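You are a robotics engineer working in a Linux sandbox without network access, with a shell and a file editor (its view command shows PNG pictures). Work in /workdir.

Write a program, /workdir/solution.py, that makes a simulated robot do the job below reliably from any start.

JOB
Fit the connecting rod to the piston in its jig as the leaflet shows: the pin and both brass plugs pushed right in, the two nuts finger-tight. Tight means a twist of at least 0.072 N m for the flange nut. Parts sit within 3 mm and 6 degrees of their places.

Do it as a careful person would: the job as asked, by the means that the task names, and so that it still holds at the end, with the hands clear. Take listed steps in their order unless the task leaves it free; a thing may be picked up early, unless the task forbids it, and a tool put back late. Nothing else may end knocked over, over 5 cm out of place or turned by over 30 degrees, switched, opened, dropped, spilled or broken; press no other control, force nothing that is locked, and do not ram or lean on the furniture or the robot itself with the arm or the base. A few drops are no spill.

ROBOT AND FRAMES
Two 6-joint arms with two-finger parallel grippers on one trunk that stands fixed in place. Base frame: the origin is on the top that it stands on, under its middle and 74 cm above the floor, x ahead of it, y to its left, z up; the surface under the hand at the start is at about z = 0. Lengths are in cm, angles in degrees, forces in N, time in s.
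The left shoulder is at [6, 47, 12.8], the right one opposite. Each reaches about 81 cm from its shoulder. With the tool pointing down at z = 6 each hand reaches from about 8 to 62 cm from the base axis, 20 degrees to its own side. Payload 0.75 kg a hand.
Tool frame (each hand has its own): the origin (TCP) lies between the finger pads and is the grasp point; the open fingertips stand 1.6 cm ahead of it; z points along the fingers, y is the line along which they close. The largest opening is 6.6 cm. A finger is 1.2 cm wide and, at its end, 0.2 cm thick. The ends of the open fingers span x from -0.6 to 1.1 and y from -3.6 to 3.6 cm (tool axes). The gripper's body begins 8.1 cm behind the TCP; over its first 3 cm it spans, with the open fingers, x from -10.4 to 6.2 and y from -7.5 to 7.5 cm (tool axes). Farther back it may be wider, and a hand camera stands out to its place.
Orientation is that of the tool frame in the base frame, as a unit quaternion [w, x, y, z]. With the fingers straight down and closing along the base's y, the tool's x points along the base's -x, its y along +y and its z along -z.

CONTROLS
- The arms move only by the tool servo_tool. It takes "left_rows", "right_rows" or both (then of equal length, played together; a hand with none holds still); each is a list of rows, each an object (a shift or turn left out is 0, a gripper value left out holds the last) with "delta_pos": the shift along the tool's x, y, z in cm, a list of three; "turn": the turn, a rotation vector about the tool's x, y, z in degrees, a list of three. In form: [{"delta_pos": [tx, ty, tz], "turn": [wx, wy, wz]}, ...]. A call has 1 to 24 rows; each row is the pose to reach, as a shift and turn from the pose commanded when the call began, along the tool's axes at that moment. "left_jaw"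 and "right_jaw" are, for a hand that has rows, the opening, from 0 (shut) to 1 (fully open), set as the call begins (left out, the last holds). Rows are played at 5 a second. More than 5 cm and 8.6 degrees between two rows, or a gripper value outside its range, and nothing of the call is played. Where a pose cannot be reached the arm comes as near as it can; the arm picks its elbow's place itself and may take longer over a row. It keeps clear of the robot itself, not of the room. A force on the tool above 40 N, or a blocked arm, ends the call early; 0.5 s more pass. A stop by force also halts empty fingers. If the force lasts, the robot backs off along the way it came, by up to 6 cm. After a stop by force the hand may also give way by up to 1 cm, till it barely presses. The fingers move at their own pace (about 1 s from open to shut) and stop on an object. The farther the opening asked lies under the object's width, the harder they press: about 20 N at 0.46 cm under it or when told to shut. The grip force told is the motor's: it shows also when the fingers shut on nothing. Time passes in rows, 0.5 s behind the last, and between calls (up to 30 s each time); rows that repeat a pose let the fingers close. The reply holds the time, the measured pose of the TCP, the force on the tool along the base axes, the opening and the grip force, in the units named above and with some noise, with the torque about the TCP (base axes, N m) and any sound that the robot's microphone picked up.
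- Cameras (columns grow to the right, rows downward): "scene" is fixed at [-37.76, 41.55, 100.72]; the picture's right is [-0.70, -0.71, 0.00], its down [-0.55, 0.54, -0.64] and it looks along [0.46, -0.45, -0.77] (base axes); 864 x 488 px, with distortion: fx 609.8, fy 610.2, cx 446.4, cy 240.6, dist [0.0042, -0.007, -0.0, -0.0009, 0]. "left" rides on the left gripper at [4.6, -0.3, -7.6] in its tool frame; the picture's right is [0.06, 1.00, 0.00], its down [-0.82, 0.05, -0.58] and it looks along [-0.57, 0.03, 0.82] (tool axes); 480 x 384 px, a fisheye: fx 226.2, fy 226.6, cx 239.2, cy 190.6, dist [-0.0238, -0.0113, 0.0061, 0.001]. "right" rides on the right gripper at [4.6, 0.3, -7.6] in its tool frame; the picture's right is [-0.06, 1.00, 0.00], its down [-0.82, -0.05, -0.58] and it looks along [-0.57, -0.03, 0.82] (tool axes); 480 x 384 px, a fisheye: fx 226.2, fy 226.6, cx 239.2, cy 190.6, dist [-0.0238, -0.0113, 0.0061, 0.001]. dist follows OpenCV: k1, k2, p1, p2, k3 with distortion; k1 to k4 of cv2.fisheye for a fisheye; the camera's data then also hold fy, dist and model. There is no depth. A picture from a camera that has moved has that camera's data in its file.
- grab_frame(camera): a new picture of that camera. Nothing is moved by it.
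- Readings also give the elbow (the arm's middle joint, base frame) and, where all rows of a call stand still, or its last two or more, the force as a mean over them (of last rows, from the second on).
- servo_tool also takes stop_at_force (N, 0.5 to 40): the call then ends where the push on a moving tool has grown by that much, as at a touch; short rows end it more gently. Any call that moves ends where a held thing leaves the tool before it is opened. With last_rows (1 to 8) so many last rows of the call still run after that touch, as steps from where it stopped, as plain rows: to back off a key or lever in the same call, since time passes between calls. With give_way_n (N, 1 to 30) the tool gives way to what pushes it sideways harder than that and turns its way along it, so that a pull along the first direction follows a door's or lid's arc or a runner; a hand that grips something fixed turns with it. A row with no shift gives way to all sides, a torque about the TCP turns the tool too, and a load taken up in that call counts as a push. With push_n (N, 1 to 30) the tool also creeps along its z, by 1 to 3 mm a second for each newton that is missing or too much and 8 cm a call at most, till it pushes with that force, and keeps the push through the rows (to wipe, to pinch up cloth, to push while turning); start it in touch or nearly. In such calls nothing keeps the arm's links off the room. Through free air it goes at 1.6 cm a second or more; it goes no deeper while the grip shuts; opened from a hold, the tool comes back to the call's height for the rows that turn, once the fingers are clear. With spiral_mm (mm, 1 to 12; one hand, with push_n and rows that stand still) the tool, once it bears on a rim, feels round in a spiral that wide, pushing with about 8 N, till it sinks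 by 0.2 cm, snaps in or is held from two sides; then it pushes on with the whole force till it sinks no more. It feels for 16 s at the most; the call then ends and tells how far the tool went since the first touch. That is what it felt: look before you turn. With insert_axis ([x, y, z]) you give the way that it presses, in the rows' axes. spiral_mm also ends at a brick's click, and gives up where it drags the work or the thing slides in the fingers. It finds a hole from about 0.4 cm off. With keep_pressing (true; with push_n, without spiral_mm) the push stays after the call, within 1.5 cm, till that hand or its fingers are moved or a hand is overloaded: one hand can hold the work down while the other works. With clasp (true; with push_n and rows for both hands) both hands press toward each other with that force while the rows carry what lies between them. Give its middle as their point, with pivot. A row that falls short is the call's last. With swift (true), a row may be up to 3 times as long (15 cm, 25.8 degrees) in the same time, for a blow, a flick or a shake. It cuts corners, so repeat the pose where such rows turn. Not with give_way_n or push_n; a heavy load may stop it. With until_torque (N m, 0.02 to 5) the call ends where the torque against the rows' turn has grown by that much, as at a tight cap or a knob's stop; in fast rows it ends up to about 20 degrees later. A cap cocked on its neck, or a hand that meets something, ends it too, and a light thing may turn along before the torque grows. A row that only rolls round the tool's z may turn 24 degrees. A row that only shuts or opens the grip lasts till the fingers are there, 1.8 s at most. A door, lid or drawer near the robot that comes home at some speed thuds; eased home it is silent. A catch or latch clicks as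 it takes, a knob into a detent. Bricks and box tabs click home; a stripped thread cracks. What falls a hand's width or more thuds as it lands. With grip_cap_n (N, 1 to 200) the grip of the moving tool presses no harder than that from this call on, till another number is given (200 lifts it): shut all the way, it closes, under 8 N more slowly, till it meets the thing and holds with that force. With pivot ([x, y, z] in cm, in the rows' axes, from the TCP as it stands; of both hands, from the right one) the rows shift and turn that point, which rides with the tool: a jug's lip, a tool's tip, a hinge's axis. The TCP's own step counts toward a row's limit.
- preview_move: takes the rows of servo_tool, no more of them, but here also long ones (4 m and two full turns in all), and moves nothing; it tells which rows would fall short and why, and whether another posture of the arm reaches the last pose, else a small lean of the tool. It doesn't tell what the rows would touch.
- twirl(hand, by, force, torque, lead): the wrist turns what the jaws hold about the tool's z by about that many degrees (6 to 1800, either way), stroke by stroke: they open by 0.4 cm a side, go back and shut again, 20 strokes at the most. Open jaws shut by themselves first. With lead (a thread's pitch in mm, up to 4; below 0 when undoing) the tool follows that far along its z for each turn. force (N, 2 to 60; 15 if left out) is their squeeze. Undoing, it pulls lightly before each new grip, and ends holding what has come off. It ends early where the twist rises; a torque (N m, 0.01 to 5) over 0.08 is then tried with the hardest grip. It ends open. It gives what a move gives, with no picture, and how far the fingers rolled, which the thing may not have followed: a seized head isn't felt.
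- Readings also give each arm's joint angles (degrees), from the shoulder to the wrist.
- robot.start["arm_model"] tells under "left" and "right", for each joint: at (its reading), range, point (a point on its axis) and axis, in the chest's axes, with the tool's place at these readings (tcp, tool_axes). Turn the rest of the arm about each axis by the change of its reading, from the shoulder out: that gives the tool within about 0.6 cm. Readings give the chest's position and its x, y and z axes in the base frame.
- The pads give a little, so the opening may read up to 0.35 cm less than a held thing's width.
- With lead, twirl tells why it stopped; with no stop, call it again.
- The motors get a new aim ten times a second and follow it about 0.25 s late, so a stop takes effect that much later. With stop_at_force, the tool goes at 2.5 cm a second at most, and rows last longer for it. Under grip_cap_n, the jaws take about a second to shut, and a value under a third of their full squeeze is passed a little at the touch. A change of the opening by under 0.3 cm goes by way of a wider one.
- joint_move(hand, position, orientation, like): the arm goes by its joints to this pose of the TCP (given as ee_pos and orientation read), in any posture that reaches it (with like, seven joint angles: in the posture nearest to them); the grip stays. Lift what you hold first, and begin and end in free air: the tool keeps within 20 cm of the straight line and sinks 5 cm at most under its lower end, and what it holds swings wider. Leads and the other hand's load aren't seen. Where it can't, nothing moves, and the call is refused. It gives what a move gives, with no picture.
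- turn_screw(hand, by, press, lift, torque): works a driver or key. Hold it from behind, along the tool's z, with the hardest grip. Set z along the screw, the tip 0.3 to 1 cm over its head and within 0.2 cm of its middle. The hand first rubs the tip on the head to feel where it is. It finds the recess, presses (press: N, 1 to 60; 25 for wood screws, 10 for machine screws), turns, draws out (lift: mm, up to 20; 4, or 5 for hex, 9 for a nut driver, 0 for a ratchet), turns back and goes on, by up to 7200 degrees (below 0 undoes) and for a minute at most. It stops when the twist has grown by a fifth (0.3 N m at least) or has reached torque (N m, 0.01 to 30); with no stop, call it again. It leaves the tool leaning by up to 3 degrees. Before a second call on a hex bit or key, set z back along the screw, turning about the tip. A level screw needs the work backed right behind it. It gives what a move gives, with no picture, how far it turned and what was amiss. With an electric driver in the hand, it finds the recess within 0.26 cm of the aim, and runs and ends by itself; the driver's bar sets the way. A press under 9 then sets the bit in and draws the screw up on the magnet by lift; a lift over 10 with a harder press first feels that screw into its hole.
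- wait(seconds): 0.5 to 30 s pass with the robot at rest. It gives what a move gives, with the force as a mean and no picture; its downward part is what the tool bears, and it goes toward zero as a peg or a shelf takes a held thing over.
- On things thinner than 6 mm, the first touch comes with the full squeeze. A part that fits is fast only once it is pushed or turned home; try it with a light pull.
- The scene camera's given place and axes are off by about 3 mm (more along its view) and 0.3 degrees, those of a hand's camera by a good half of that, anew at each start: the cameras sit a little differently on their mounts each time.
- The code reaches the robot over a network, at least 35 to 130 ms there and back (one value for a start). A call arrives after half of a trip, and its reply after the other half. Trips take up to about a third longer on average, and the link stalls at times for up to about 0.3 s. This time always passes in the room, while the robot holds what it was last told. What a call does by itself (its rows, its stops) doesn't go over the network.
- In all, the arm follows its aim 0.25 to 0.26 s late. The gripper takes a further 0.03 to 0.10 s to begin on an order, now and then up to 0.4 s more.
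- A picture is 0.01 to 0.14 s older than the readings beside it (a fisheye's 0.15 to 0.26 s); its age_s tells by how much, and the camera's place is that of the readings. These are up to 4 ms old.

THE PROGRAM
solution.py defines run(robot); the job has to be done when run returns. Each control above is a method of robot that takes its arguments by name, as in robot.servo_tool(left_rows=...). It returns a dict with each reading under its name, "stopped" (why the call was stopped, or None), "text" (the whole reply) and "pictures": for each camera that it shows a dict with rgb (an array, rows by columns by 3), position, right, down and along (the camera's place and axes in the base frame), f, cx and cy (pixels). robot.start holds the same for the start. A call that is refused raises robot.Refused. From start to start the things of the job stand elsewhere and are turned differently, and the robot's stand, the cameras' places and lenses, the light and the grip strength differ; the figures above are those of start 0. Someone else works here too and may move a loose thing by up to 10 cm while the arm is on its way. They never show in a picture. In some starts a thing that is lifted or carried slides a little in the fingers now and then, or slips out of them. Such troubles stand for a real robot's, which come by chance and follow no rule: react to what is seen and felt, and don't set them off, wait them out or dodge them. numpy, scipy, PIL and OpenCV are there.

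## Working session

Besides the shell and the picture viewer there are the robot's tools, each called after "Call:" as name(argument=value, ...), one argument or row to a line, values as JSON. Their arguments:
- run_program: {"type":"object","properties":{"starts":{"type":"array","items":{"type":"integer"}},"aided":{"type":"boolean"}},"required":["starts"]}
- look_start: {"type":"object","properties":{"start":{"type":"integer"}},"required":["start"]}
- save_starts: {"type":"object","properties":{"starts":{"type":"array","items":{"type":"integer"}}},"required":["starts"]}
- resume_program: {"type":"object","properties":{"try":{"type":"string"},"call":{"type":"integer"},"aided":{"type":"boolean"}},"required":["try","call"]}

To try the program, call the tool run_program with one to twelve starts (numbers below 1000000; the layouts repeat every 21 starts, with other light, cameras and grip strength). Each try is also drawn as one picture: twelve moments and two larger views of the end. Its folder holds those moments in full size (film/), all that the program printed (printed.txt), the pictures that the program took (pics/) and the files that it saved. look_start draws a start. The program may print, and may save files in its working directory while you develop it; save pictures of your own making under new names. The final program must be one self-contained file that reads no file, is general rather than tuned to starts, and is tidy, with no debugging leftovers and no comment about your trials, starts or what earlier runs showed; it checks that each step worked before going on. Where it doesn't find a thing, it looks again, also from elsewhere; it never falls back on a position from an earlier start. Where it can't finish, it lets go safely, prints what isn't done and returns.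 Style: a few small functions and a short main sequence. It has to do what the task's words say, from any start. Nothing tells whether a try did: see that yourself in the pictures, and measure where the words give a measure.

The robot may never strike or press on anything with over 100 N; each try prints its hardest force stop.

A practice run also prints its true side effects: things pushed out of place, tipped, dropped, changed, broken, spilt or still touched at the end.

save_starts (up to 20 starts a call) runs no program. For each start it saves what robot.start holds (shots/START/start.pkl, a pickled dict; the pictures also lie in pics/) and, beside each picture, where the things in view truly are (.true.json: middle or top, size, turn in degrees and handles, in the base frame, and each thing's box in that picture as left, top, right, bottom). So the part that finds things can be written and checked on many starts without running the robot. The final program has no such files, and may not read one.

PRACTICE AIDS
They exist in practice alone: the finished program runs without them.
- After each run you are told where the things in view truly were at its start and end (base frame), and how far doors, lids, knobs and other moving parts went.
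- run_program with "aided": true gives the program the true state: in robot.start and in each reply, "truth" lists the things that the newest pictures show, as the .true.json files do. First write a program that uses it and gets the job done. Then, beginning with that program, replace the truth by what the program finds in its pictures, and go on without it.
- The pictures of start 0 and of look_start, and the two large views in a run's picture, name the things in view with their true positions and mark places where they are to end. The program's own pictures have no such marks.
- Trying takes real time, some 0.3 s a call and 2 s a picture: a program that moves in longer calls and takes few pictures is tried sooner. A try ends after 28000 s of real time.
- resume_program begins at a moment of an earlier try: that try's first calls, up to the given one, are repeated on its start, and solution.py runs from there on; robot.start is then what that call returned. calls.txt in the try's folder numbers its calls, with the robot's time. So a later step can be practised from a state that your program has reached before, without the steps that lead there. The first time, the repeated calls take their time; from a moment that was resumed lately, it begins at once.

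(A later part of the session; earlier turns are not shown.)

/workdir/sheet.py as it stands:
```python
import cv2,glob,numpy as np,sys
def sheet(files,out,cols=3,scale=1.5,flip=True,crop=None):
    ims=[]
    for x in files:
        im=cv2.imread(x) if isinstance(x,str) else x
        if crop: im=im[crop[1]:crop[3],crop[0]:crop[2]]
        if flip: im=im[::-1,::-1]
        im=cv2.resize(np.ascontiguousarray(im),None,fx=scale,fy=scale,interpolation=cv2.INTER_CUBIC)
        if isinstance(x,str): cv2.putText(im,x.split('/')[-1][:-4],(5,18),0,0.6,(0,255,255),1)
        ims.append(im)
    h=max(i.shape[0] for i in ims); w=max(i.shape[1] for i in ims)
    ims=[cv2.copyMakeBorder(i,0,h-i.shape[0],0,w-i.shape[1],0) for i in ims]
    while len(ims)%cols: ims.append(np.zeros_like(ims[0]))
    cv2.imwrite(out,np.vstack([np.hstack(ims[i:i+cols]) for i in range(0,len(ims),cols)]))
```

```bash
cd /workdir && cat src/c_pictures.py src/d_arm.py
```

```text
# ---------------------------------------------------------------- pictures

class Picture:
    """A hand camera's picture. Its place follows the arm's calibration as that improves."""

    def __init__(self, data, arm):
        self.rgb, self.arm, self.joints, self.gap = data["rgb"], arm, arm.joints, arm.gap
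        self.focal, self.centre = np.array([data["f"], data["fy"]]), np.array([data["cx"], data["cy"]])
        self.lens = [*data["dist"][::-1], 1]

    @property
    def tool(self):
        return self.arm.tool_at(self.joints)

    @property
    def camera(self):
        return self.tool @ self.arm.mount

    def project(self, X):
        """The pixels of points given in the camera's frame."""
        r = np.hypot(X[..., :1], X[..., 1:2]) + 1e-9
        angle = np.arctan2(r, X[..., 2:])
        return self.centre + self.focal * X[..., :2] * angle * np.polyval(self.lens, angle ** 2) / r

    def ray(self, pixels):
        flat = (pixels - self.centre) / self.focal
        angle = bent = norm(flat, axis=-1, keepdims=True)
        for _ in range(5):
            angle = bent / np.polyval(self.lens, angle ** 2)
        return np.concatenate([unit(flat) * np.sin(angle), np.cos(angle)], -1)

    def inside(self, pixels):
        return (abs(pixels - self.centre) < [232, 184]).all(-1) & (norm(pixels - self.centre, axis=-1) < 232)

    def outline(self, shape, T, others=()):
        """The visible edge points of a shape at T: their indices, pixels, normals and lengths."""
        to_camera = inv(self.camera)
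        X, eye = apply(to_camera @ T, shape.points), (inv(T) @ self.camera)[:3, 3] - shape.points
        left, right, pixels = (shape.left * eye).sum(1) > 0, (shape.right * eye).sum(1) > 0, self.project(X)
        i = np.flatnonzero(((left != right) | (left & shape.sharp)) & self.inside(pixels))
        screens = [apply(to_camera @ T, shape.faces), *moved(inv(self.arm.mount), finger_solids(self.gap)),
                   *moved(to_camera, others)]
        i = i[~hidden(X[i], np.vstack(screens))]
        step = 100 * (self.project(X[i] + 0.01 * shape.along[i] @ (to_camera @ T)[:3, :3].T) - pixels[i])
        return i, pixels[i], unit(step)[:, ::-1] * [-1, 1], np.minimum(norm(step, axis=1), 4)

    def silhouette(self, shape, T):
        mask = np.zeros(self.rgb.shape[:2], np.uint8)
        for corners in np.round(16 * self.project(apply(inv(self.camera) @ T, shape.faces))).astype(np.int32):
            cv2.fillConvexPoly(mask, corners, 1, shift=4)
        return mask

    @lru_cache(maxsize=4)
    def tones(self):
        """Redness, blueness and brightness against those of the green bench; NaN where the fingers are."""
        clear = cv2.circle(np.zeros(self.rgb.shape[:2], np.uint8), self.centre.astype(int), 226, 1, -1)
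        for solid in moved(inv(self.arm.mount), finger_solids(self.gap)):
            rim = np.linspace(solid, np.roll(solid, 1, 1), 5).reshape(-1, 3)
            cv2.fillConvexPoly(clear, cv2.convexHull(self.project(rim).astype(np.int32)), 0)
        red, green, blue = cv2.split(np.log(cv2.GaussianBlur(self.rgb.astype(np.float32), (0, 0), 0.7) + 4))
        tones = np.dstack([red - green, blue - green, green])
        tones[cv2.erode(clear, np.ones((3, 3))) == 0] = np.nan
        bench = tones[(tones[..., 0] + tones[..., 1] < -0.2) & (green > 3.7)]
        return tones - np.median(bench, 0) if len(bench) else tones

    def sample(self, image, points):
        """The values of an image of this picture's size at rows of points."""
        pixels = self.project(apply(inv(self.camera), points)).astype(np.float32)
        return cv2.remap(image, pixels, None, cv2.INTER_NEAREST, borderValue=[np.nan] * 3)

    @lru_cache(maxsize=4)
    def gradients(self):
        smooth = cv2.GaussianBlur(self.rgb.astype(np.float32), (0, 0), 0.6)
        return cv2.Sobel(smooth, -1, 1, 0, scale=1 / 8), cv2.Sobel(smooth, -1, 0, 1, scale=1 / 8)

    def edges_near(self, pixels, normals, reach):
        """The nearest strong edge along each normal, and the trust in it (0 to 1)."""
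        offsets = np.arange(-reach - 0.5, reach + 0.6, 0.5)
        spots = (pixels[:, None] + offsets[:, None] * normals[:, None]).astype(np.float32)
        gx, gy = (cv2.remap(g, spots, None, cv2.INTER_CUBIC) for g in self.gradients())
        nx, ny = normals.T[:, :, None, None]
        g = np.maximum(norm(gx * nx + gy * ny, axis=2) - 0.7 * norm(gy * nx - gx * ny, axis=2), 0)
        peak = (g[:, 1:-1] > g[:, :-2]) & (g[:, 1:-1] >= g[:, 2:]) & (g[:, 1:-1] > 1.5)
        j = (peak * np.sqrt(g[:, 1:-1]) * np.exp(-(offsets[1:-1] / reach) ** 2)).argmax(1)
        rows = np.arange(len(j))
        a, b, c, found = g[rows, j], g[rows, j + 1], g[rows, j + 2], peak[rows, j]
        shift = offsets[j + 1] + found * 0.25 * (a - c) / np.minimum(a - 2 * b + c, -1e-6)
        return pixels + shift[:, None] * normals, found * b / (b + 5)

    def best_shift(self, shape, T, reach):
        """Swing a shape about the camera to where its outline best meets the picture's edges."""
        _, pixels, normals, lengths = self.outline(shape, T)
        gx, gy = self.gradients()
        bins = np.round(np.arctan2(normals[:, 1], normals[:, 0]) * 8 / np.pi) % 8
        votes = np.zeros((2 * reach + 1,) * 2)
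        for k in range(8):
            c, s = float(np.cos(k * np.pi / 8)), float(np.sin(k * np.pi / 8))
            g = np.maximum(norm(gx * c + gy * s, axis=2) - norm(gy * c - gx * s, axis=2), 0)
            field = np.pad(cv2.GaussianBlur(g / (g + 5), (0, 0), 1), reach)
            for (u, v), length in zip(pixels[bins == k].round().astype(int), lengths[bins == k]):
                votes += length * field[v:v + 2 * reach + 1, u:u + 2 * reach + 1]
        middle = pixels.mean(0) if len(pixels) else self.centre
        turn = np.cross(self.ray(middle), self.ray(middle + cv2.minMaxLoc(votes)[3] - reach))
        return self.camera @ pose([0, 0, 0, *np.degrees(turn)]) @ inv(self.camera) @ T


def hidden(X, faces):
    """Which points lie behind a triangle, all in a camera's frame."""
    a, b, c = np.moveaxis(faces, 1, 0)
    normal = np.cross(b - a, c - a)
    depth = (normal * a).sum(1)
    a, b, c, normal, depth = (v[depth < -1e-9] for v in (a, b, c, normal, depth))
    X = X - 0.06 * unit(X)
    return ((X @ np.cross(a, b).T <= 0) & (X @ np.cross(b, c).T <= 0) & (X @ np.cross(c, a).T <= 0)
            & (X @ normal.T < depth)).any(1)


def robust_step(residuals, x, spread, scale):
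    """Refine x against pixel residuals and a prior about zero; also gives the information on x."""
    r = residuals(x)
    J = np.array([residuals(x + d) - r for d in 1e-4 * np.eye(len(x))]).T / 1e-4
    prior, step = np.diag(1 / np.square(spread)), np.zeros(len(x))
    for _ in range(6):
        weighted = J.T / (1 + ((r + J @ step) / scale) ** 2)
        step = -np.linalg.solve(weighted @ J + prior, weighted @ r + prior @ x)
    return x + step, weighted @ J


def fit(pictures, shape, T, spread, reaches=(6, 4, 3, 2, 2), others=(), axes=None):
    """Lay a shape's outline on the pictures' edges, starting at T and free by spread along its own or given axes.

    Gives the pose, how well the outline is borne out (0 to 1) and the information on the pose.
    """
    frame = T.copy()
    frame[:3, :3] = (T if axes is None else axes)[:3, :3]
    rest = inv(frame) @ T
    x, score, information = np.zeros(6), 0, np.zeros((6, 6))
    for reach in reaches:
        matches, support, total = [], 0, 30
        for picture in pictures:
            i, pixels, normals, lengths = picture.outline(shape, frame @ pose(x) @ rest, others)
            if len(i):
                found, trust = picture.edges_near(pixels, normals, reach)
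                weights = normals * np.sqrt(lengths * trust / 2)[:, None]
                matches.append((picture, inv(picture.camera) @ frame, apply(rest, shape.points[i]), found, weights))
                support += lengths * trust @ np.exp(-((found - pixels) ** 2).sum(1) / 1.5)
                total += lengths.sum()
        if not matches:
            break
        score = support / total
        x, information = robust_step(lambda x: np.concatenate([
            ((picture.project(apply(seen @ pose(x), points)) - found) * weights).sum(1)
            for picture, seen, points, found, weights in matches]), x, spread, reach / 5)
    return frame @ pose(x) @ rest, score, information


def find_mount(pictures):
    """Where the camera really sits on the hand, from the outline of the open fingers."""
    first = pictures[0]
    corners = np.array([[-2.17, 0.55, -4], [-0.17, 0, 1.6], [0.8, 0, 1.6], [0.8, 0.22, 1.6], [1.92, 2.63, -4]])
    corners[:, 1] += np.mean([picture.gap for picture in pictures]) / 2
    runs = [(0, np.linspace(0.02, 0.95, 24)), (1, np.linspace(0.15, 0.85, 10)), (3, np.linspace(0.03, 0.6, 16))]
    points = np.array([[corners[i] + (corners[i + 1] - corners[i]) * (t + dt) for i, ts in runs for t in ts]
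                       for dt in (0, 0.001)])
    points = np.concatenate([points, points * [1, -1, 1]], 1)

    def pixels(x):
        return first.project(apply(inv(first.arm.mount @ pose(x)), points))

    x = np.zeros(6)
    for reach in (12, 8, 6, 4, 3, 2, 2):
        here, ahead = pixels(x)
        normals = unit(ahead - here)[:, ::-1] * [-1, 1]
        found, trust = map(np.array, zip(*[picture.edges_near(here, normals, reach) for picture in pictures]))
        weights = np.sqrt(trust / len(pictures))
        x, _ = robust_step(lambda x: (weights * ((pixels(x)[0] - found) * normals).sum(-1)).ravel(),
                           x, [0.15] * 3 + [0.2] * 3, reach / 4)
    return first.arm.mount @ pose(x)


# ---------------------------------------------------------------- arms

LOWEST, HIGHEST = np.array([-170, -100, 10, -165, 10, -170]), np.array([170, 67, 174, 165, 123, 170])
UPPER_ARM, FOREARM, HAND = np.hypot(6, 30), 30.0, 19.97
RUN_UP = np.array([0.9, 1.5, 1.1, 0.8, 0.8, 0.8])
MOUNTS = {"left": pose([4.6, -0.3, -7.6, -28.05, -26.51, 83.67]), "right": pose([4.6, 0.3, -7.6, -26.87, -28.5, 90.25])}


def forward(q):
    """The tool's pose seen from the shoulder."""
    return (Rz(q[0]) @ Ry(q[1]) @ at(6, 0, 30) @ Ry(q[2] - 90) @ at(FOREARM)
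            @ Rx(q[3]) @ Ry(q[4]) @ Rx(q[5]) @ at(HAND) @ Ry(90))


def inverse(T):
    """The joint angles for a tool pose seen from the shoulder; the arm is stretched if it is too far."""
    x, y, z = T[:3, 3] - HAND * T[:3, 2]
    d = np.clip(norm([x, y, z]), 2, UPPER_ARM + FOREARM - 1e-6)
    waist, rise = heading((x, y)), heading((np.hypot(x, y), z))
    upper = rise + np.degrees(np.arccos((UPPER_ARM ** 2 + d * d - FOREARM ** 2) / (2 * UPPER_ARM * d)))
    fore = rise - np.degrees(np.arccos((FOREARM ** 2 + d * d - UPPER_ARM ** 2) / (2 * FOREARM * d)))
    shoulder = heading((6, 30)) - upper
    M = Ry(fore) @ Rz(-waist) @ T @ Ry(-90)
    return np.array([waist, shoulder, 90 - fore - shoulder, heading((-M[2, 0], M[1, 0])),
                     np.degrees(np.arccos(np.clip(M[0, 0], -1, 1))), heading((M[0, 2], M[0, 1]))])


class Arm:
    """One arm, moved in true poses: its readings are corrected by what it has seen of the jig."""

    def __init__(self, robot, name):
        self.robot, self.name, self.side = robot, name, 1 if name == "left" else -1
        self.shoulder, self.mount = at(6, 47 * self.side, 12.79), MOUNTS[name]
        self.error = np.zeros(12)
        self.reply = robot.start
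        self.sent = self.reading

    @property
    def reading(self):
        w, x, y, z = self.reply[self.name + "_orientation"]
        return pose([*self.reply[self.name + "_ee_pos"], *Rotation.from_quat([x, y, z, w]).as_rotvec(degrees=True)])

    @property
    def joints(self):
        return inverse(inv(self.shoulder) @ self.reading)

    @property
    def gap(self):
        return self.reply[self.name + "_gripper_width"]

    @property
    def tool(self):
        return self.tool_at(self.joints)

    def tool_at(self, q):
        return self.shoulder @ pose(self.error[6:]) @ forward(q + self.error[:6])

    def joints_for(self, T):
        return inverse(inv(self.shoulder @ pose(self.error[6:])) @ T) - self.error[:6]

    def reaches(self, T, margin=0):
        q = self.joints_for(T)
        return (q > LOWEST + margin).all() and (q < HIGHEST - margin).all() and q[2] > 24 + margin

    @property
    def aim(self):
        """The true pose that the last command stands for."""
        return self.tool_at(inverse(inv(self.shoulder) @ self.sent))

    def follow(self, path, gap=None, **options):
        """Play poses as rows. Tells whether all were played."""
        if gap is not None:
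            options[self.name + "_jaw"] = float(np.clip(gap / 6.6, 0, 1))
        commands = [self.shoulder @ forward(self.joints_for(T)) for T in path]
        for first in range(0, len(commands), 24):
            steps = [six(inv(self.sent) @ T) for T in commands[first:first + 24]]
            options[self.name + "_rows"] = [{"delta_pos": list(d[:3]), "turn": list(d[3:])} for d in steps]
            self.reply = self.robot.servo_tool(**options)
            self.sent = self.sent @ pose(steps[-1])
            if self.reply["stopped"] or "out of reach" in self.reply["text"]:
                self.sent = self.reading
                return False
        return True

    def move(self, T, step=3.0, hold=1, **options):
        return self.follow(line(self.aim, T, step) + [T] * hold, **options)

    def swing(self, start, end):
        """Poses from start to end along which every joint turns evenly."""
        a, b = self.joints_for(start), self.joints_for(end)
        coarse = [self.tool_at(q) for q in np.linspace(a, b, 9)]
        steps = np.array([six(inv(A) @ B) for A, B in zip(coarse, coarse[1:])])
        count = int(8 * max(norm(steps[:, :3], axis=1).max() / 4, norm(steps[:, 3:], axis=1).max() / 8)) + 1
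        return [self.tool_at(q) for q in np.linspace(a, b, count + 1)[1:]]

    def settle(self, T, point, way, tolerance=0.07, tries=5):
        """Come precisely to T, judged at a point of the tool, ready to go on along a way.

        Friction leaves each joint short of its aim, but alike after a like run-up: the miss is learned and made up for.
        """
        aim, centre = T, at(*point)
        trend = self.joints_for(at(*way) @ T) - self.joints_for(T)
        run_up = np.clip(1.2 * trend, -5, 5) + np.sign(trend) * RUN_UP
        for attempt in range(tries):
            q = self.joints_for(aim)
            path = [self.tool_at(q - run_up * part) for part in (1, 1, 0.7, 0.4, 0.2, 0.08, 0, 0, 0)]
            self.follow(line(self.aim, path[0]) + path[1:])
            miss = six(inv(self.tool @ centre) @ T @ centre)
            shift = T[:3, :3] @ miss[:3]
            note("settle", shift, miss[3:])
            if norm(np.cross(shift, way)) < tolerance and abs(shift @ way) < 0.25 and norm(miss[3:]) < 0.8:
                return
            aim = aim @ centre @ pose(miss * (0.7 if attempt else 1)) @ inv(centre)

    def advance(self, T, point, way, most=0.6):
        """Go straight on till a point of the tool is as far along the way as it is at T. Gives what is still missing."""
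        start, goal = self.aim, apply(T, point)
        distance = missing = (goal - apply(self.tool, point)) @ way
        limit = distance + most
        for _ in range(4):
            self.move(at(*(distance * way)) @ start, 0.5, 2)
            missing = (goal - apply(self.tool, point)) @ way
            note("advance", distance, goal - apply(self.tool, point), self.reply[self.name + "_force"])
            if missing < 0.08 or distance >= limit or self.reply["stopped"]:
                break
            distance = min(distance + missing, limit)
        return missing

    def grip(self, gap, **options):
        self.follow([self.aim] * 3, gap, **options)

    def look(self):
        return Picture(self.robot.grab_frame(camera=self.name)["pictures"][self.name], self)
```

```bash
cd /workdir && cat src/e_calibration.py src/f_bench.py src/g_station.py
```

```text
# ---------------------------------------------------------------- calibration on the jig

ARM_SPREAD = np.array([1, 1, 1, 2, 2, 2, 0.2, 0.2, 0.2, 0.3, 0.3, 0.3])


class Calibration:
    """The jig's place and the arms' errors, solved together from all sightings of the jig."""

    def __init__(self, arms, jig):
        self.arms, self.rough, self.jig = arms, jig, jig
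        self.sightings, self.x = [], np.zeros(27)

    def residuals(self, x):
        self.jig = self.rough @ at(x[0], x[1]) @ Rz(x[2])
        self.arms[0].error, self.arms[1].error = x[3:15], x[15:]
        misses = [weight @ six(inv(arm.tool_at(q) @ seen) @ self.jig) for arm, q, seen, weight in self.sightings]
        return np.concatenate([x[3:] / np.tile(ARM_SPREAD, 2), *[m / (1 + m @ m / 25) ** 0.25 for m in misses]])

    def add(self, picture, T, information):
        doubt = 2 * inv(information + 1e-3 * np.eye(6)) + np.diag([0.02] * 3 + [0.05] * 3) ** 2
        self.sightings.append((picture.arm, picture.joints, inv(picture.tool) @ T, np.linalg.cholesky(inv(doubt)).T))

    def solve(self):
        self.x = least_squares(self.residuals, self.x, max_nfev=15, ftol=1e-3).x
        self.residuals(self.x)


def view(target, azimuth, elevation, distance, off_centre=25):
    """The tool pose from which the camera sees a target in the clear part of its picture."""
    camera = at(*target) @ Rz(azimuth) @ Ry(elevation) @ at(-distance)
    return camera @ Ry(90 + off_centre) @ at(-4.6, 0, 7.6)


# ---------------------------------------------------------------- the bench from above

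CELL = 0.25
GRID = np.stack(np.meshgrid(np.arange(-24, 56, CELL), np.arange(-64, 64, CELL), indexing="ij"), -1)
LEVELS = (0, 0.4, 0.8, 1.2, 1.7, 2.3, 3, 4, 5.5, 7, 9, 11, 13, 15, 18, 21, 24, 27)
BODY = [((6, 47, 0), (6, 47, 5.1), 9.0), ((6, -47, 0), (6, -47, 5.1), 9.0),
        ((0, 0, 0), (0, 0, 5.1), 4.5), ((-0.6, 0, 0), (-12, 0, 60), 2.6)]


def around(place, radius):
    return norm(GRID - place[:2], axis=-1) < radius


def cells(points):
    index = np.clip(np.round((points[..., :2] - GRID[0, 0]) / CELL).astype(int), 0, np.array(GRID.shape[:2]) - 1)
    return index[..., 0], index[..., 1]


def disc(radius):
    return cv2.getStructuringElement(cv2.MORPH_ELLIPSE, (2 * round(radius / CELL) + 1,) * 2)


def tops(solids):
    """The height of solids over each cell."""
    heights = np.zeros(GRID.shape[:2], np.float32)
    for solid in solids:
        for face in solid[np.cross(solid[:, 1] - solid[:, 0], solid[:, 2] - solid[:, 0])[:, 2] > 1e-6]:
            i, j = cells(face)
            patch = heights[i.min():i.max() + 1, j.min():j.max() + 1]
            cover = cv2.fillConvexPoly(np.zeros_like(patch), np.c_[j - j.min(), i - i.min()], face[:, 2].max())
            np.maximum(patch, cover, out=patch)
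    return heights


def carve(pictures):
    """For each cell the lowest height through which a picture sees bare bench."""
    heights = np.full(GRID.shape[:2], 28, np.float32)
    for picture in pictures:
        red, blue, _ = cv2.split(picture.tones())
        bare = cv2.erode(((red + blue < 0.13) & (abs(red - blue) < 0.17)).astype(np.float32), np.ones((3, 3)))
        eye = picture.camera[:3, 3]
        distance = norm(GRID - eye[:2], axis=-1)
        for z in LEVELS:
            todo = np.nonzero((heights > z) & (distance < 1.8 * (eye[2] - z)))
            u, v = picture.project(apply(inv(picture.camera), np.insert(GRID[todo], 2, z, 1))).round().astype(int).T
            heights[todo] = np.where(np.pad(bare, 1)[np.clip(v + 1, 0, 385), np.clip(u + 1, 0, 481)], z, heights[todo])
    return heights


def plan_view(pictures, points):
    """The tones at a grid of points, as the median over the pictures that look down on them."""
    stack = np.array([picture.sample(picture.tones(), points) for picture in pictures])
    for tones, picture in zip(stack, pictures):
        sight = picture.camera[:3, 3] - points
        tones[norm(sight[..., :2], axis=-1) > 1.1 * sight[..., 2]] = np.nan
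    stack.sort(0)
    return np.nan_to_num(np.take_along_axis(stack, np.isfinite(stack).sum(0, keepdims=True) // 2 % len(stack), 0)[0])


def likeness(tones, colour):
    mean, spread = np.float32(colour)
    return np.exp(-0.5 * (((tones - mean) / spread) ** 2).sum(-1))


def patches(tones, grid, size, colour, count):
    """The oblongs of a size that best have a colour and stand out from their surroundings: their scores and poses."""
    step = grid[1, 0, 0] - grid[0, 0, 0]
    radius = int((norm(size) / 2 + 1) / step)
    window = np.moveaxis(np.mgrid[-radius:radius + 1, -radius:radius + 1, 0:1][..., 0], 0, -1) * step

    def mean(image, mask):
        return cv2.filter2D(image, -1, np.float32(mask / mask.sum()))

    scores, yaws, alike = [], range(0, 180, 15), likeness(tones, colour)
    for yaw in yaws:
        along, across, _ = np.moveaxis(apply(Rz(-yaw), window), -1, 0)
        beyond, beside = abs(along) - size[0] / 2, abs(across) - size[1] / 2
        core, ends, sides = (beyond < -0.1) & (beside < -0.1), abs(beyond - 0.5) < 0.3, abs(beside - 0.5) < 0.3
        strips = [ends & (beside < 0) & (k * along > 0) for k in (1, -1)]
        strips += [sides & (beyond < 0) & (k * across > 0) for k in (1, -1)]
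        inner = mean(tones, core)
        contrast = 1 - 1 / (1 + np.array([(mean(tones, s) - inner) ** 2 @ np.float32([100, 100, 8]) for s in strips]))
        scores.append(mean(alike, core) * np.sqrt(contrast[:2].mean(0)) * contrast[2:].min(0))
    best, which, found = np.max(scores, 0), np.argmax(scores, 0), []
    for _ in range(count):
        i = np.unravel_index(best.argmax(), best.shape)
        found.append((best[i], at(*grid[i][:2]) @ Rz(yaws[which[i]])))
        best[norm(grid - grid[i], axis=-1) < 0.8 * size[1]] = 0
    return found


def lattice(x0, x1, y0, y1, z0, z1, step=1.5):
    counts = [int((b - a) / step) + 2 for a, b in ((x0, x1), (y0, y1), (z0, z1))]
    return np.array(list(product(*map(np.linspace, (x0, y0, z0), (x1, y1, z1), counts))))


HAND_BODY = np.vstack([lattice(-3.5, 2.5, -7.5, 7.5, -10.2, -7.3, 3), lattice(2.5, 6.2, -2, 2, -11.5, -7.8, 2.5),
                       lattice(-12.5, -7, -3.3, 3.3, -14, -9.7, 3), lattice(-3, 3, -3, 3, -23, -12, 6)])


@lru_cache(maxsize=None)
def finger_points(gap):
    """Points on the edges of the fingers: those of their tips, and the rest."""
    points = Shape(finger_solids(gap), 0.4).points
    return points[points[:, 2] > -1.5], points[points[:, 2] < -1.5][::3]


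class Room:
    """The heights of what stands on the bench, and what it costs to put a hand somewhere among it."""

    def __init__(self, heights):
        self.heights, self.near, self.wide = heights, cv2.dilate(heights, disc(0.25)), cv2.dilate(heights, disc(1.25))

    def depth(self, points):
        """How deep points reach into things or into the robot itself, with a margin."""
        depth = np.maximum(self.wide[cells(points)] + 1 - points[..., 2], 0)
        for a, b, radius in BODY:
            axis = np.subtract(b, a)
            along = np.clip((points - a) @ axis / (axis @ axis), 0, 1)
            depth = np.maximum(depth, radius + 0.5 - norm(points - a - along[..., None] * axis, axis=-1))
        return depth

    def cost(self, arm, T, gap=None):
        """Below 10 is fair for a hand at T. With no gap the fingers are left out."""
        if not arm.reaches(T):
            return np.inf
        q = arm.joints_for(T)
        cost = (np.maximum(np.maximum(LOWEST - q, q - HIGHEST) + [15, 15, 15, 15, 12, 15], 0) ** 2).sum() / 60
        cost += max(50 - q[2], 0) / 8 + 10 * np.sqrt(self.depth(apply(T, HAND_BODY)).max())
        if gap is not None:
            tips, rest = (apply(T, points) for points in finger_points(round(gap, 1)))
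            if tips[:, 2].min() < 0.08:
                return np.inf
            for points, heights in ((tips, self.heights), (tips, self.near), (rest, self.near)):
                cost += 12 * np.clip(heights[cells(points)] - points[:, 2], 0, 1.5).mean() ** 0.5
        return cost

    def route(self, arm, end, load=np.zeros((0, 3))):
        """Poses that take the hand, and a load given in its frame, clear of everything to a pose."""
        points = np.vstack([HAND_BODY, *[part[::4] for part in finger_points(round(arm.gap))], load])

        def leg(path):
            depth = self.depth(np.array([apply(T, points) for T in path[::-2]])).max(1)
            return len(path) + 20 * np.sqrt(depth).sum(), path

        def ways_out(T):
            inward = unit(arm.shoulder[:2, 3] - T[:2, 3])
            poses = [at(*(inward * back), up) @ T for up, back in product((0, 4, 9, 16, 24), (0, 8, -8))]
            return sorted([(leg(line(T, via)), via) for via in poses if arm.reaches(via) or via is poses[0]],
                          key=lambda way: way[0][0])

        cost, best = leg(arm.swing(arm.aim, end))
        if cost > len(best):
            for ((a, out), first), ((b, back), last) in product(ways_out(arm.aim), ways_out(end)):
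                if a + b + 4 < cost:
                    c, across = leg(arm.swing(first, last))
                    if a + b + c < cost:
                        cost, best = a + b + c, out + across + back[-2::-1] + [end]
        note("route", len(best), cost - len(best))
        return best

    def views(self, arm, target, distances, count=3):
        """Hand poses that look at a target from different sides: their costs and poses."""
        options = []
        for azimuth, elevation, distance in product(range(0, 360, 20), (55, 70), distances):
            T = view(target, azimuth, elevation, distance)
            sight = np.linspace(target, (T @ arm.mount)[:3, 3], 20)[5:]
            cost = (self.cost(arm, T) + 10 * np.sqrt(self.depth(apply(T, finger_points(6.6)[0][::4])).max())
                    + 10 * (self.heights[cells(sight)] > sight[:, 2]).any() + elevation / 15 + distance / 3)
            options.append([cost - 55 / 15 - distances[0] / 3, azimuth, T])
        chosen = []
        for _ in range(count):
            cost, azimuth, T = min(options, key=lambda option: option[0])
            chosen.append((cost, T))
            for option in options:
                option[0] += 16 * max(np.cos(np.radians(option[1] - azimuth)), 0) ** 2
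        return sorted(chosen, key=lambda option: arm.joints_for(option[1])[5])


# ---------------------------------------------------------------- the work station

STEEL, DARK = ((0.18, 0.13, 0.15), (0.06, 0.05, 0.4)), ((0.2, 0.11, -0.3), (0.06, 0.06, 0.4))
BRASS, COPPER = ((0.3, -0.42, -0.05), (0.13, 0.24, 0.7)), ((0.53, -0.16, -0.2), (0.14, 0.13, 0.7))
ORANGE, BEIGE = ((0.78, -0.58, -0.2), (0.15, 0.2, 0.7)), ((0.19, 0.05, 0.1), (0.05, 0.045, 0.4))
GREY = ((0.16, 0.12, -0.1), (0.05, 0.05, 0.35))
FEET = (((0, 0), 6, 4), ((6, 47), 12, 1.5), ((6, -47), 12, 1.5), ((-7, 47), 9, 8), ((-7, -47), 9, 8))


class Station:
    """Both arms and what they have seen."""

    def __init__(self, robot):
        self.arms = [Arm(robot, "left"), Arm(robot, "right")]
        self.room, self.busy, self.surveys = Room(tops([])), None, 0
        self.pictures, self.known = [], {}

    def go(self, arm, T, gap=None, load=np.zeros((0, 3)), hold=0):
        """Take an arm to T, the other one being out of its way."""
        if self.busy not in (None, arm):
            self.park(self.busy)
        self.busy = arm
        if not arm.follow(self.room.route(arm, T, load) + [T] * hold, gap):
            raise Trouble("the arm was stopped on its way")

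    def park(self, arm):
        self.go(arm, at(26, 47 * arm.side, 33) @ DOWN)
        self.busy = None

    def look(self, arm, T):
        self.go(arm, T, 6.6, hold=2)
        return arm.look()

    def survey(self):
        """Look over the whole bench, each time from somewhat other places."""
        self.pictures, turn = [], (0, 35, -35)[self.surveys % 3]
        self.surveys += 1
        for arm in self.arms:
            for x, y, lean in ((24, 40, 0), (27, 22, 0), (17, 15, 0), (6, 23, 12)):
                self.pictures.append(self.look(arm, at(x, y * arm.side, 31) @ Rz(turn) @ DOWN @ Ry(lean)))

    def map(self):
        """Turn the survey into a view from above and the heights of all things."""
        heights = carve(self.pictures)
        rim = cv2.convexHull(cv2.findNonZero(np.uint8(heights == 0)))
        self.bench = cv2.erode(cv2.fillConvexPoly(np.zeros_like(heights), rim, 1), disc(1), borderValue=0) > 0
        heights *= self.bench
        for foot, radius, height in FEET:
            heights[around(foot, radius)] = np.minimum(heights, height)[around(foot, radius)]
            self.bench &= ~around(foot, radius - 1) | (heights == 0)
        self.bench &= heights < 28
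        self.plan = plan_view(self.pictures, np.insert(GRID, 2, 0.9, -1)) * self.bench[..., None]
        self.carved = heights
        self.set_known()

    def set_known(self, **solids):
        """Put the exact heights of known things in the place of the carved ones."""
        self.known.update(solids)
        heights = self.carved.copy()
        for solids in self.known.values():
            exact = tops(solids)
            near = cv2.dilate(exact, disc(1.5)) > 0
            heights[near] = np.minimum(heights, 3.5)[near]
            heights = np.where(exact > 0, exact, heights)
        self.room = Room(heights)

    def calibrate(self):
        """Find the jig, and by it the errors of both arms."""
        for arm in self.arms:
            arm.mount = find_mount([picture for picture in self.pictures if picture.arm is arm])
        self.map()
        rough = patches(self.plan, GRID, (13.2, 13.2), BEIGE, 1)[0][1]
        sightings = []
        for arm in self.arms:
            poses = [view([*rough[:2, 3], 9], -azimuth * arm.side, elevation, distance) for azimuth, elevation, distance
                     in ((90, 45, 34), (125, 55, 30), (60, 60, 29), (90, 68, 27), (105, 50, 29), (75, 50, 29))]
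            for T in [T for T in poses if self.room.cost(arm, T) < 10][:4]:
                picture = self.look(arm, T)
                fits = [fit([picture], JIG, picture.best_shift(JIG, rough @ Rz(yaw), 35), [2, 2, 2, 4, 4, 4],
                            (8, 6, 4, 3, 2, 2)) for yaw in (0, 90)]
                sightings.append((picture, fits))
        k = max((0, 1), key=lambda k: sum(fits[k][1] for _, fits in sightings))
        note("jig", six(rough), k, [np.array([f[1] for f in fits]) for _, fits in sightings])
        self.calibration = Calibration(self.arms, rough @ Rz(90 * k))
        for picture, fits in sightings:
            T, score, information = fits[k]
            if score > 0.35:
                self.calibration.add(picture, T, information)
        if min(sum(arm is sighting[0] for sighting in self.calibration.sightings) for arm in self.arms) < 2:
            raise Trouble("the jig was not seen")
        self.calibration.solve()
        self.jig = self.calibration.jig
        self.pictures += [picture for picture, _ in sightings]
        self.known["jig"] = moved(self.jig, JIG.solids)
        self.map()

    def inspect(self, target, distances, count=3):
        """Pictures of a target from several sides, by the arm that gets there best."""
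        views = {arm: self.room.views(arm, target, distances, count) for arm in self.arms}
        arm = min(self.arms, key=lambda arm: sum(min(cost, 30) for cost, _ in views[arm]) - 3 * (arm is self.busy))
        note("views", arm.name, np.array([cost for cost, _ in views[arm]]))
        return [self.look(arm, T) for cost, T in views[arm] if cost < 25]
```

```bash
cd /workdir && cat build.py dev.py offline.py solution.py
```

```text
import glob
src=''.join(open(f).read() for f in sorted(glob.glob('/workdir/src/[a-z]_*.py')))
open('/workdir/asm.py','w').write(src.rstrip()+'\n')
print(len(src.splitlines()),'lines')
import sys; sys.path.insert(0,'/workdir')
import os; os.environ['OMP_NUM_THREADS']=os.environ['OPENBLAS_NUM_THREADS']='1'
import asm,pickle,time
from asm import *
np.set_printoptions(precision=2,suppress=True,linewidth=170)
class Log:
    """wraps the robot: counts calls, logs to log.txt"""
    def __init__(s,robot,first=0):
        s.r=robot; s.start=robot.start; s.n=first; s.f=open('log.txt','w',buffering=1); s.Refused=robot.Refused; s.t=0; s.truth={}; s.pics=[]
        asm.note=s.note; s.see(robot.start)
    def note(s,*a): print(f'[{s.n} {s.t:.0f}s]',*[round(float(x),2) if isinstance(x,(float,np.floating)) else x for x in a],file=s.f)
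    def see(s,r):
        if r.get('truth'):
            d={}
            for t in r['truth']: d.setdefault(t['name'],[]).append(t)
            s.truth.update(d); s.fresh=d
    def __getattr__(s,k):
        if k.startswith('__'): raise AttributeError(k)
        def call(**kw):
            s.n+=1; r=getattr(s.r,k)(**kw); s.t=r.get('time_s',s.t); s.see(r)
            if k!='grab_frame':
                ex=[l for l in r['text'].split('\n') if not l.startswith(('left_','right_','chest','time_s')) and 'joints allow' not in l]
                if ex or r['stopped']: s.note('!!',k,r['stopped'],ex)
            return r
        return call
    def show(s,*names):
        s.fresh={}; s.grab_frame(camera='scene')
        for n in names: s.note('TRUTH',n,[(t['centre'],t['yaw'],t['tilt']) for t in s.fresh.get(n,[])])
def state(a): return f"{a.name} p{a.tool[:3,3]} aim{a.aim[:3,3]-a.tool[:3,3]} gap {a.gap} grip {a.reply[a.name+'_grip_force']} F{a.reply.get(a.name+'_mean force',a.reply[a.name+'_force'])} T{a.reply[a.name+'_torque']}"
def save(robot,name,arms,**kw):
    for a in arms: a.robot=None
    pickle.dump((robot.n,arms,kw),open(name+'.pkl','wb'))
    for a in arms: a.robot=robot
    robot.note('SAVED',name)
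def restore(robot,path):
    n,arms,kw=pickle.load(open('/workdir/runs/'+path+'.pkl','rb')); robot.n=n
    for a in arms: a.robot=robot
    return arms,kw
def go(a,T,hold=2,**kw):
    if not a.reaches(T): asm.note('UNREACHABLE',a.joints_for(T))
    return a.follow(a.swing(a.aim,T)+[T]*hold,**kw)
def park(a): go(a,at(22,33*a.side,30)@Rz(-60*a.side)@DOWN,0)
def begin(robot):
    arms=[Arm(robot,'left'),Arm(robot,'right')]; P=robot.truth['piston'][0]; J=at(*P['centre'][:2])@Rz(-90)
    for a in arms: a.mount=find_mount(Picture(robot.start['pictures'][a.name],a)); park(a)
    cal=Calibration(arms,J)
    for a in arms:
        for az,el,dist in [(90,45,34),(125,55,30),(60,60,29),(90,68,27)]:
            go(a,view([*J[:2,3],9],-az*a.side,el,dist)); p=a.look()
            T,sc,H=fit([p],JIG,p.best_shift(JIG,J,30),[2,2,2,4,4,4],(8,6,4,3,2,2)); cal.add(p,T,H)
        park(a)
    cal.solve(); robot.note('cal',cal.x)
    return arms,cal
def anchor(cal):
    r=least_squares(lambda x:cal.residuals(np.r_[0,0,0,x]),cal.x[3:]); cal.x=np.r_[0,0,0,r.x]; cal.residuals(cal.x)
def slant(theta,px,pz):
    return at(px,0,pz)@Ry(180-theta)@at(.17,0,-1.6)
def locate(a,shape,rests,xy,azs,pics,dist=17,el=65):
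    ps=[]
    for az in azs:
        go(a,view([*xy,.7],az,el,dist)); ps.append(a.look())
    pics+=ps; best=[]
    for rest in rests:
        for yaw in range(0,360,30):
            T=at(*xy)@Rz(yaw); sh=Shape(moved(rest,shape.solids),.15) if yaw==0 else sh
            T,sc,_=fit(ps,sh,T,[.3,.3,.01,.01,.01,15],(5,4,3,2)); best.append((sc,T@rest))
    best.sort(key=lambda b:-b[0]); asm.note('locate',[(round(b[0],2),round(heading(b[1][:,0]))) for b in best[:6]],six(best[0][1]))
    return best[0][1]
DN=np.array([0,0,-1.])
def pick(robot,a,O,G,gap,pics,lift=12,**kw):
    note=robot.note; note('pick joints',a.joints_for(O@G))
    go(a,at(z=10)@O@G,0,gap=gap); a.move(at(z=4.5)@O@G,2,0)
    a.settle(at(z=2)@O@G,[0,0,1.6],DN,.1,4); pics.append(a.look())
    a.advance(O@G,[0,0,1.6],DN); a.grip(0,**kw); note(state(a),six(inv(O@G)@a.tool)); G=inv(O)@a.tool
    a.move(at(z=lift)@a.aim,2,2); note(state(a)); pics.append(a.look()); return G
def top(y,z,theta=0): return at(0,y,z)@Rz(90)@Ry(180-theta)@at(-.315,0,-1.6)
def nearest(a,Ts,G): return min(Ts,key=lambda T:abs(a.joints_for(T@G)[5]))
def put(robot,a,goal,G,hover,zs,name,pics,gap,**kw):
    note=robot.note
    go(a,at(z=hover+2.5)@goal@G,0)
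    a.settle(at(z=hover)@goal@G,inv(G)[:3,3],DN); A=a.aim; pics.append(a.look()); robot.show(name)
    for z in zs:
        a.move(at(z=z-hover)@A,.5,2); note(z,state(a),six(inv(goal)@a.tool@inv(G)))
    robot.show(name)
    if gap: a.grip(gap); a.move(at(z=3)@A,1.5,2); robot.show(name); pics.append(a.look())
    return A
from asm import *
import pickle,time
from sheet import sheet
np.set_printoptions(precision=2,suppress=True,linewidth=170)
class Fake:
    def __init__(s,r): s.start=r
def load(path):
    out,truth=pickle.load(open(path,'rb')); arms={n:Arm(Fake(out[0][1]),n) for n in('left','right')}; pics=[]
    for n,r,p,tag in out:
        if n=='scene': continue
        arms[n].reply=r; pic=Picture(p,arms[n]); pic.tag=tag; pics.append(pic)
    return arms,pics,truth
def draw(p,uvs,scale=3,box=None,flip=True):
    im=cv2.resize(p.rgb[:,:,::-1],None,fx=scale,fy=scale,interpolation=cv2.INTER_CUBIC)
    for uv,col in zip(uvs,[(0,0,255),(255,255,0),(0,255,255),(255,0,255)]*5):
        for u,v in uv: cv2.circle(im,(int(((u+.5)*scale-.5)*8),int(((v+.5)*scale-.5)*8)),6,col,-1,cv2.LINE_AA,3)
    if box is not None: b=np.maximum((np.array(box)*scale).astype(int),0); im=im[b[1]:b[3],b[0]:b[2]]
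    return np.ascontiguousarray(im[::-1,::-1]) if flip else im
def closeup(p,uvs,size=400,pad=8):
    uv=np.vstack(uvs)
    if not len(uv): return draw(p,[],size/480)
    c=(uv.max(0)+uv.min(0))/2; h=(uv.max(0)-uv.min(0)).max()/2+pad
    return draw(p,uvs,size/2/h,[c[0]-h,c[1]-h,c[0]+h,c[1]+h])
TRUTH=pickle.load(open('/workdir/truth.pkl','rb'))
import sys; sys.path.insert(0,'/workdir')
from dev import *
def run(robot):
    robot=Log(robot); note=robot.note; t0=time.process_time()
    st=Station(robot); st.survey(); st.calibrate(); note('cal',st.calibration.x,'cpu',time.process_time()-t0)
    robot.show('piston'); truth={k:list(v) for k,v in robot.truth.items()}
    T0=pickle.load(open('/workdir/truth.pkl','rb'))[int(os.getcwd().split('start')[-1])%21]
    c=patches(st.plan,GRID,(9.6,9),GREY,2); note('holder',[(s,six(T)) for s,T in c]); H=c[0][1]
    st.set_known(holder=moved(H,[plate(4.8,4.8,1.2),lathe([(4.6,0),(4.6,16.5)])]))
    out=[]
    try:
        out.append(('rod',H,st.inspect([*H[:2,3],10],(24,30))))
        for t in sorted(T0,key=lambda t:-t['centre'][1]):
            if t['name'] in('gudgeon pin','pin plug','rod shell','setting mandrel','rod cap','flange nut'):
                note(t['name'],t['centre'])
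                out.append((t['name'],t,st.inspect([*t['centre'][:2],1.0],(17,22,28))))
    finally:
        for a in st.arms: a.robot=None
        st.room=None
        pickle.dump((st,out,truth),open('out.pkl','wb')); note('cpu',time.process_time()-t0)
        import resource; note('MB',resource.getrusage(0).ru_maxrss/1e3)
```

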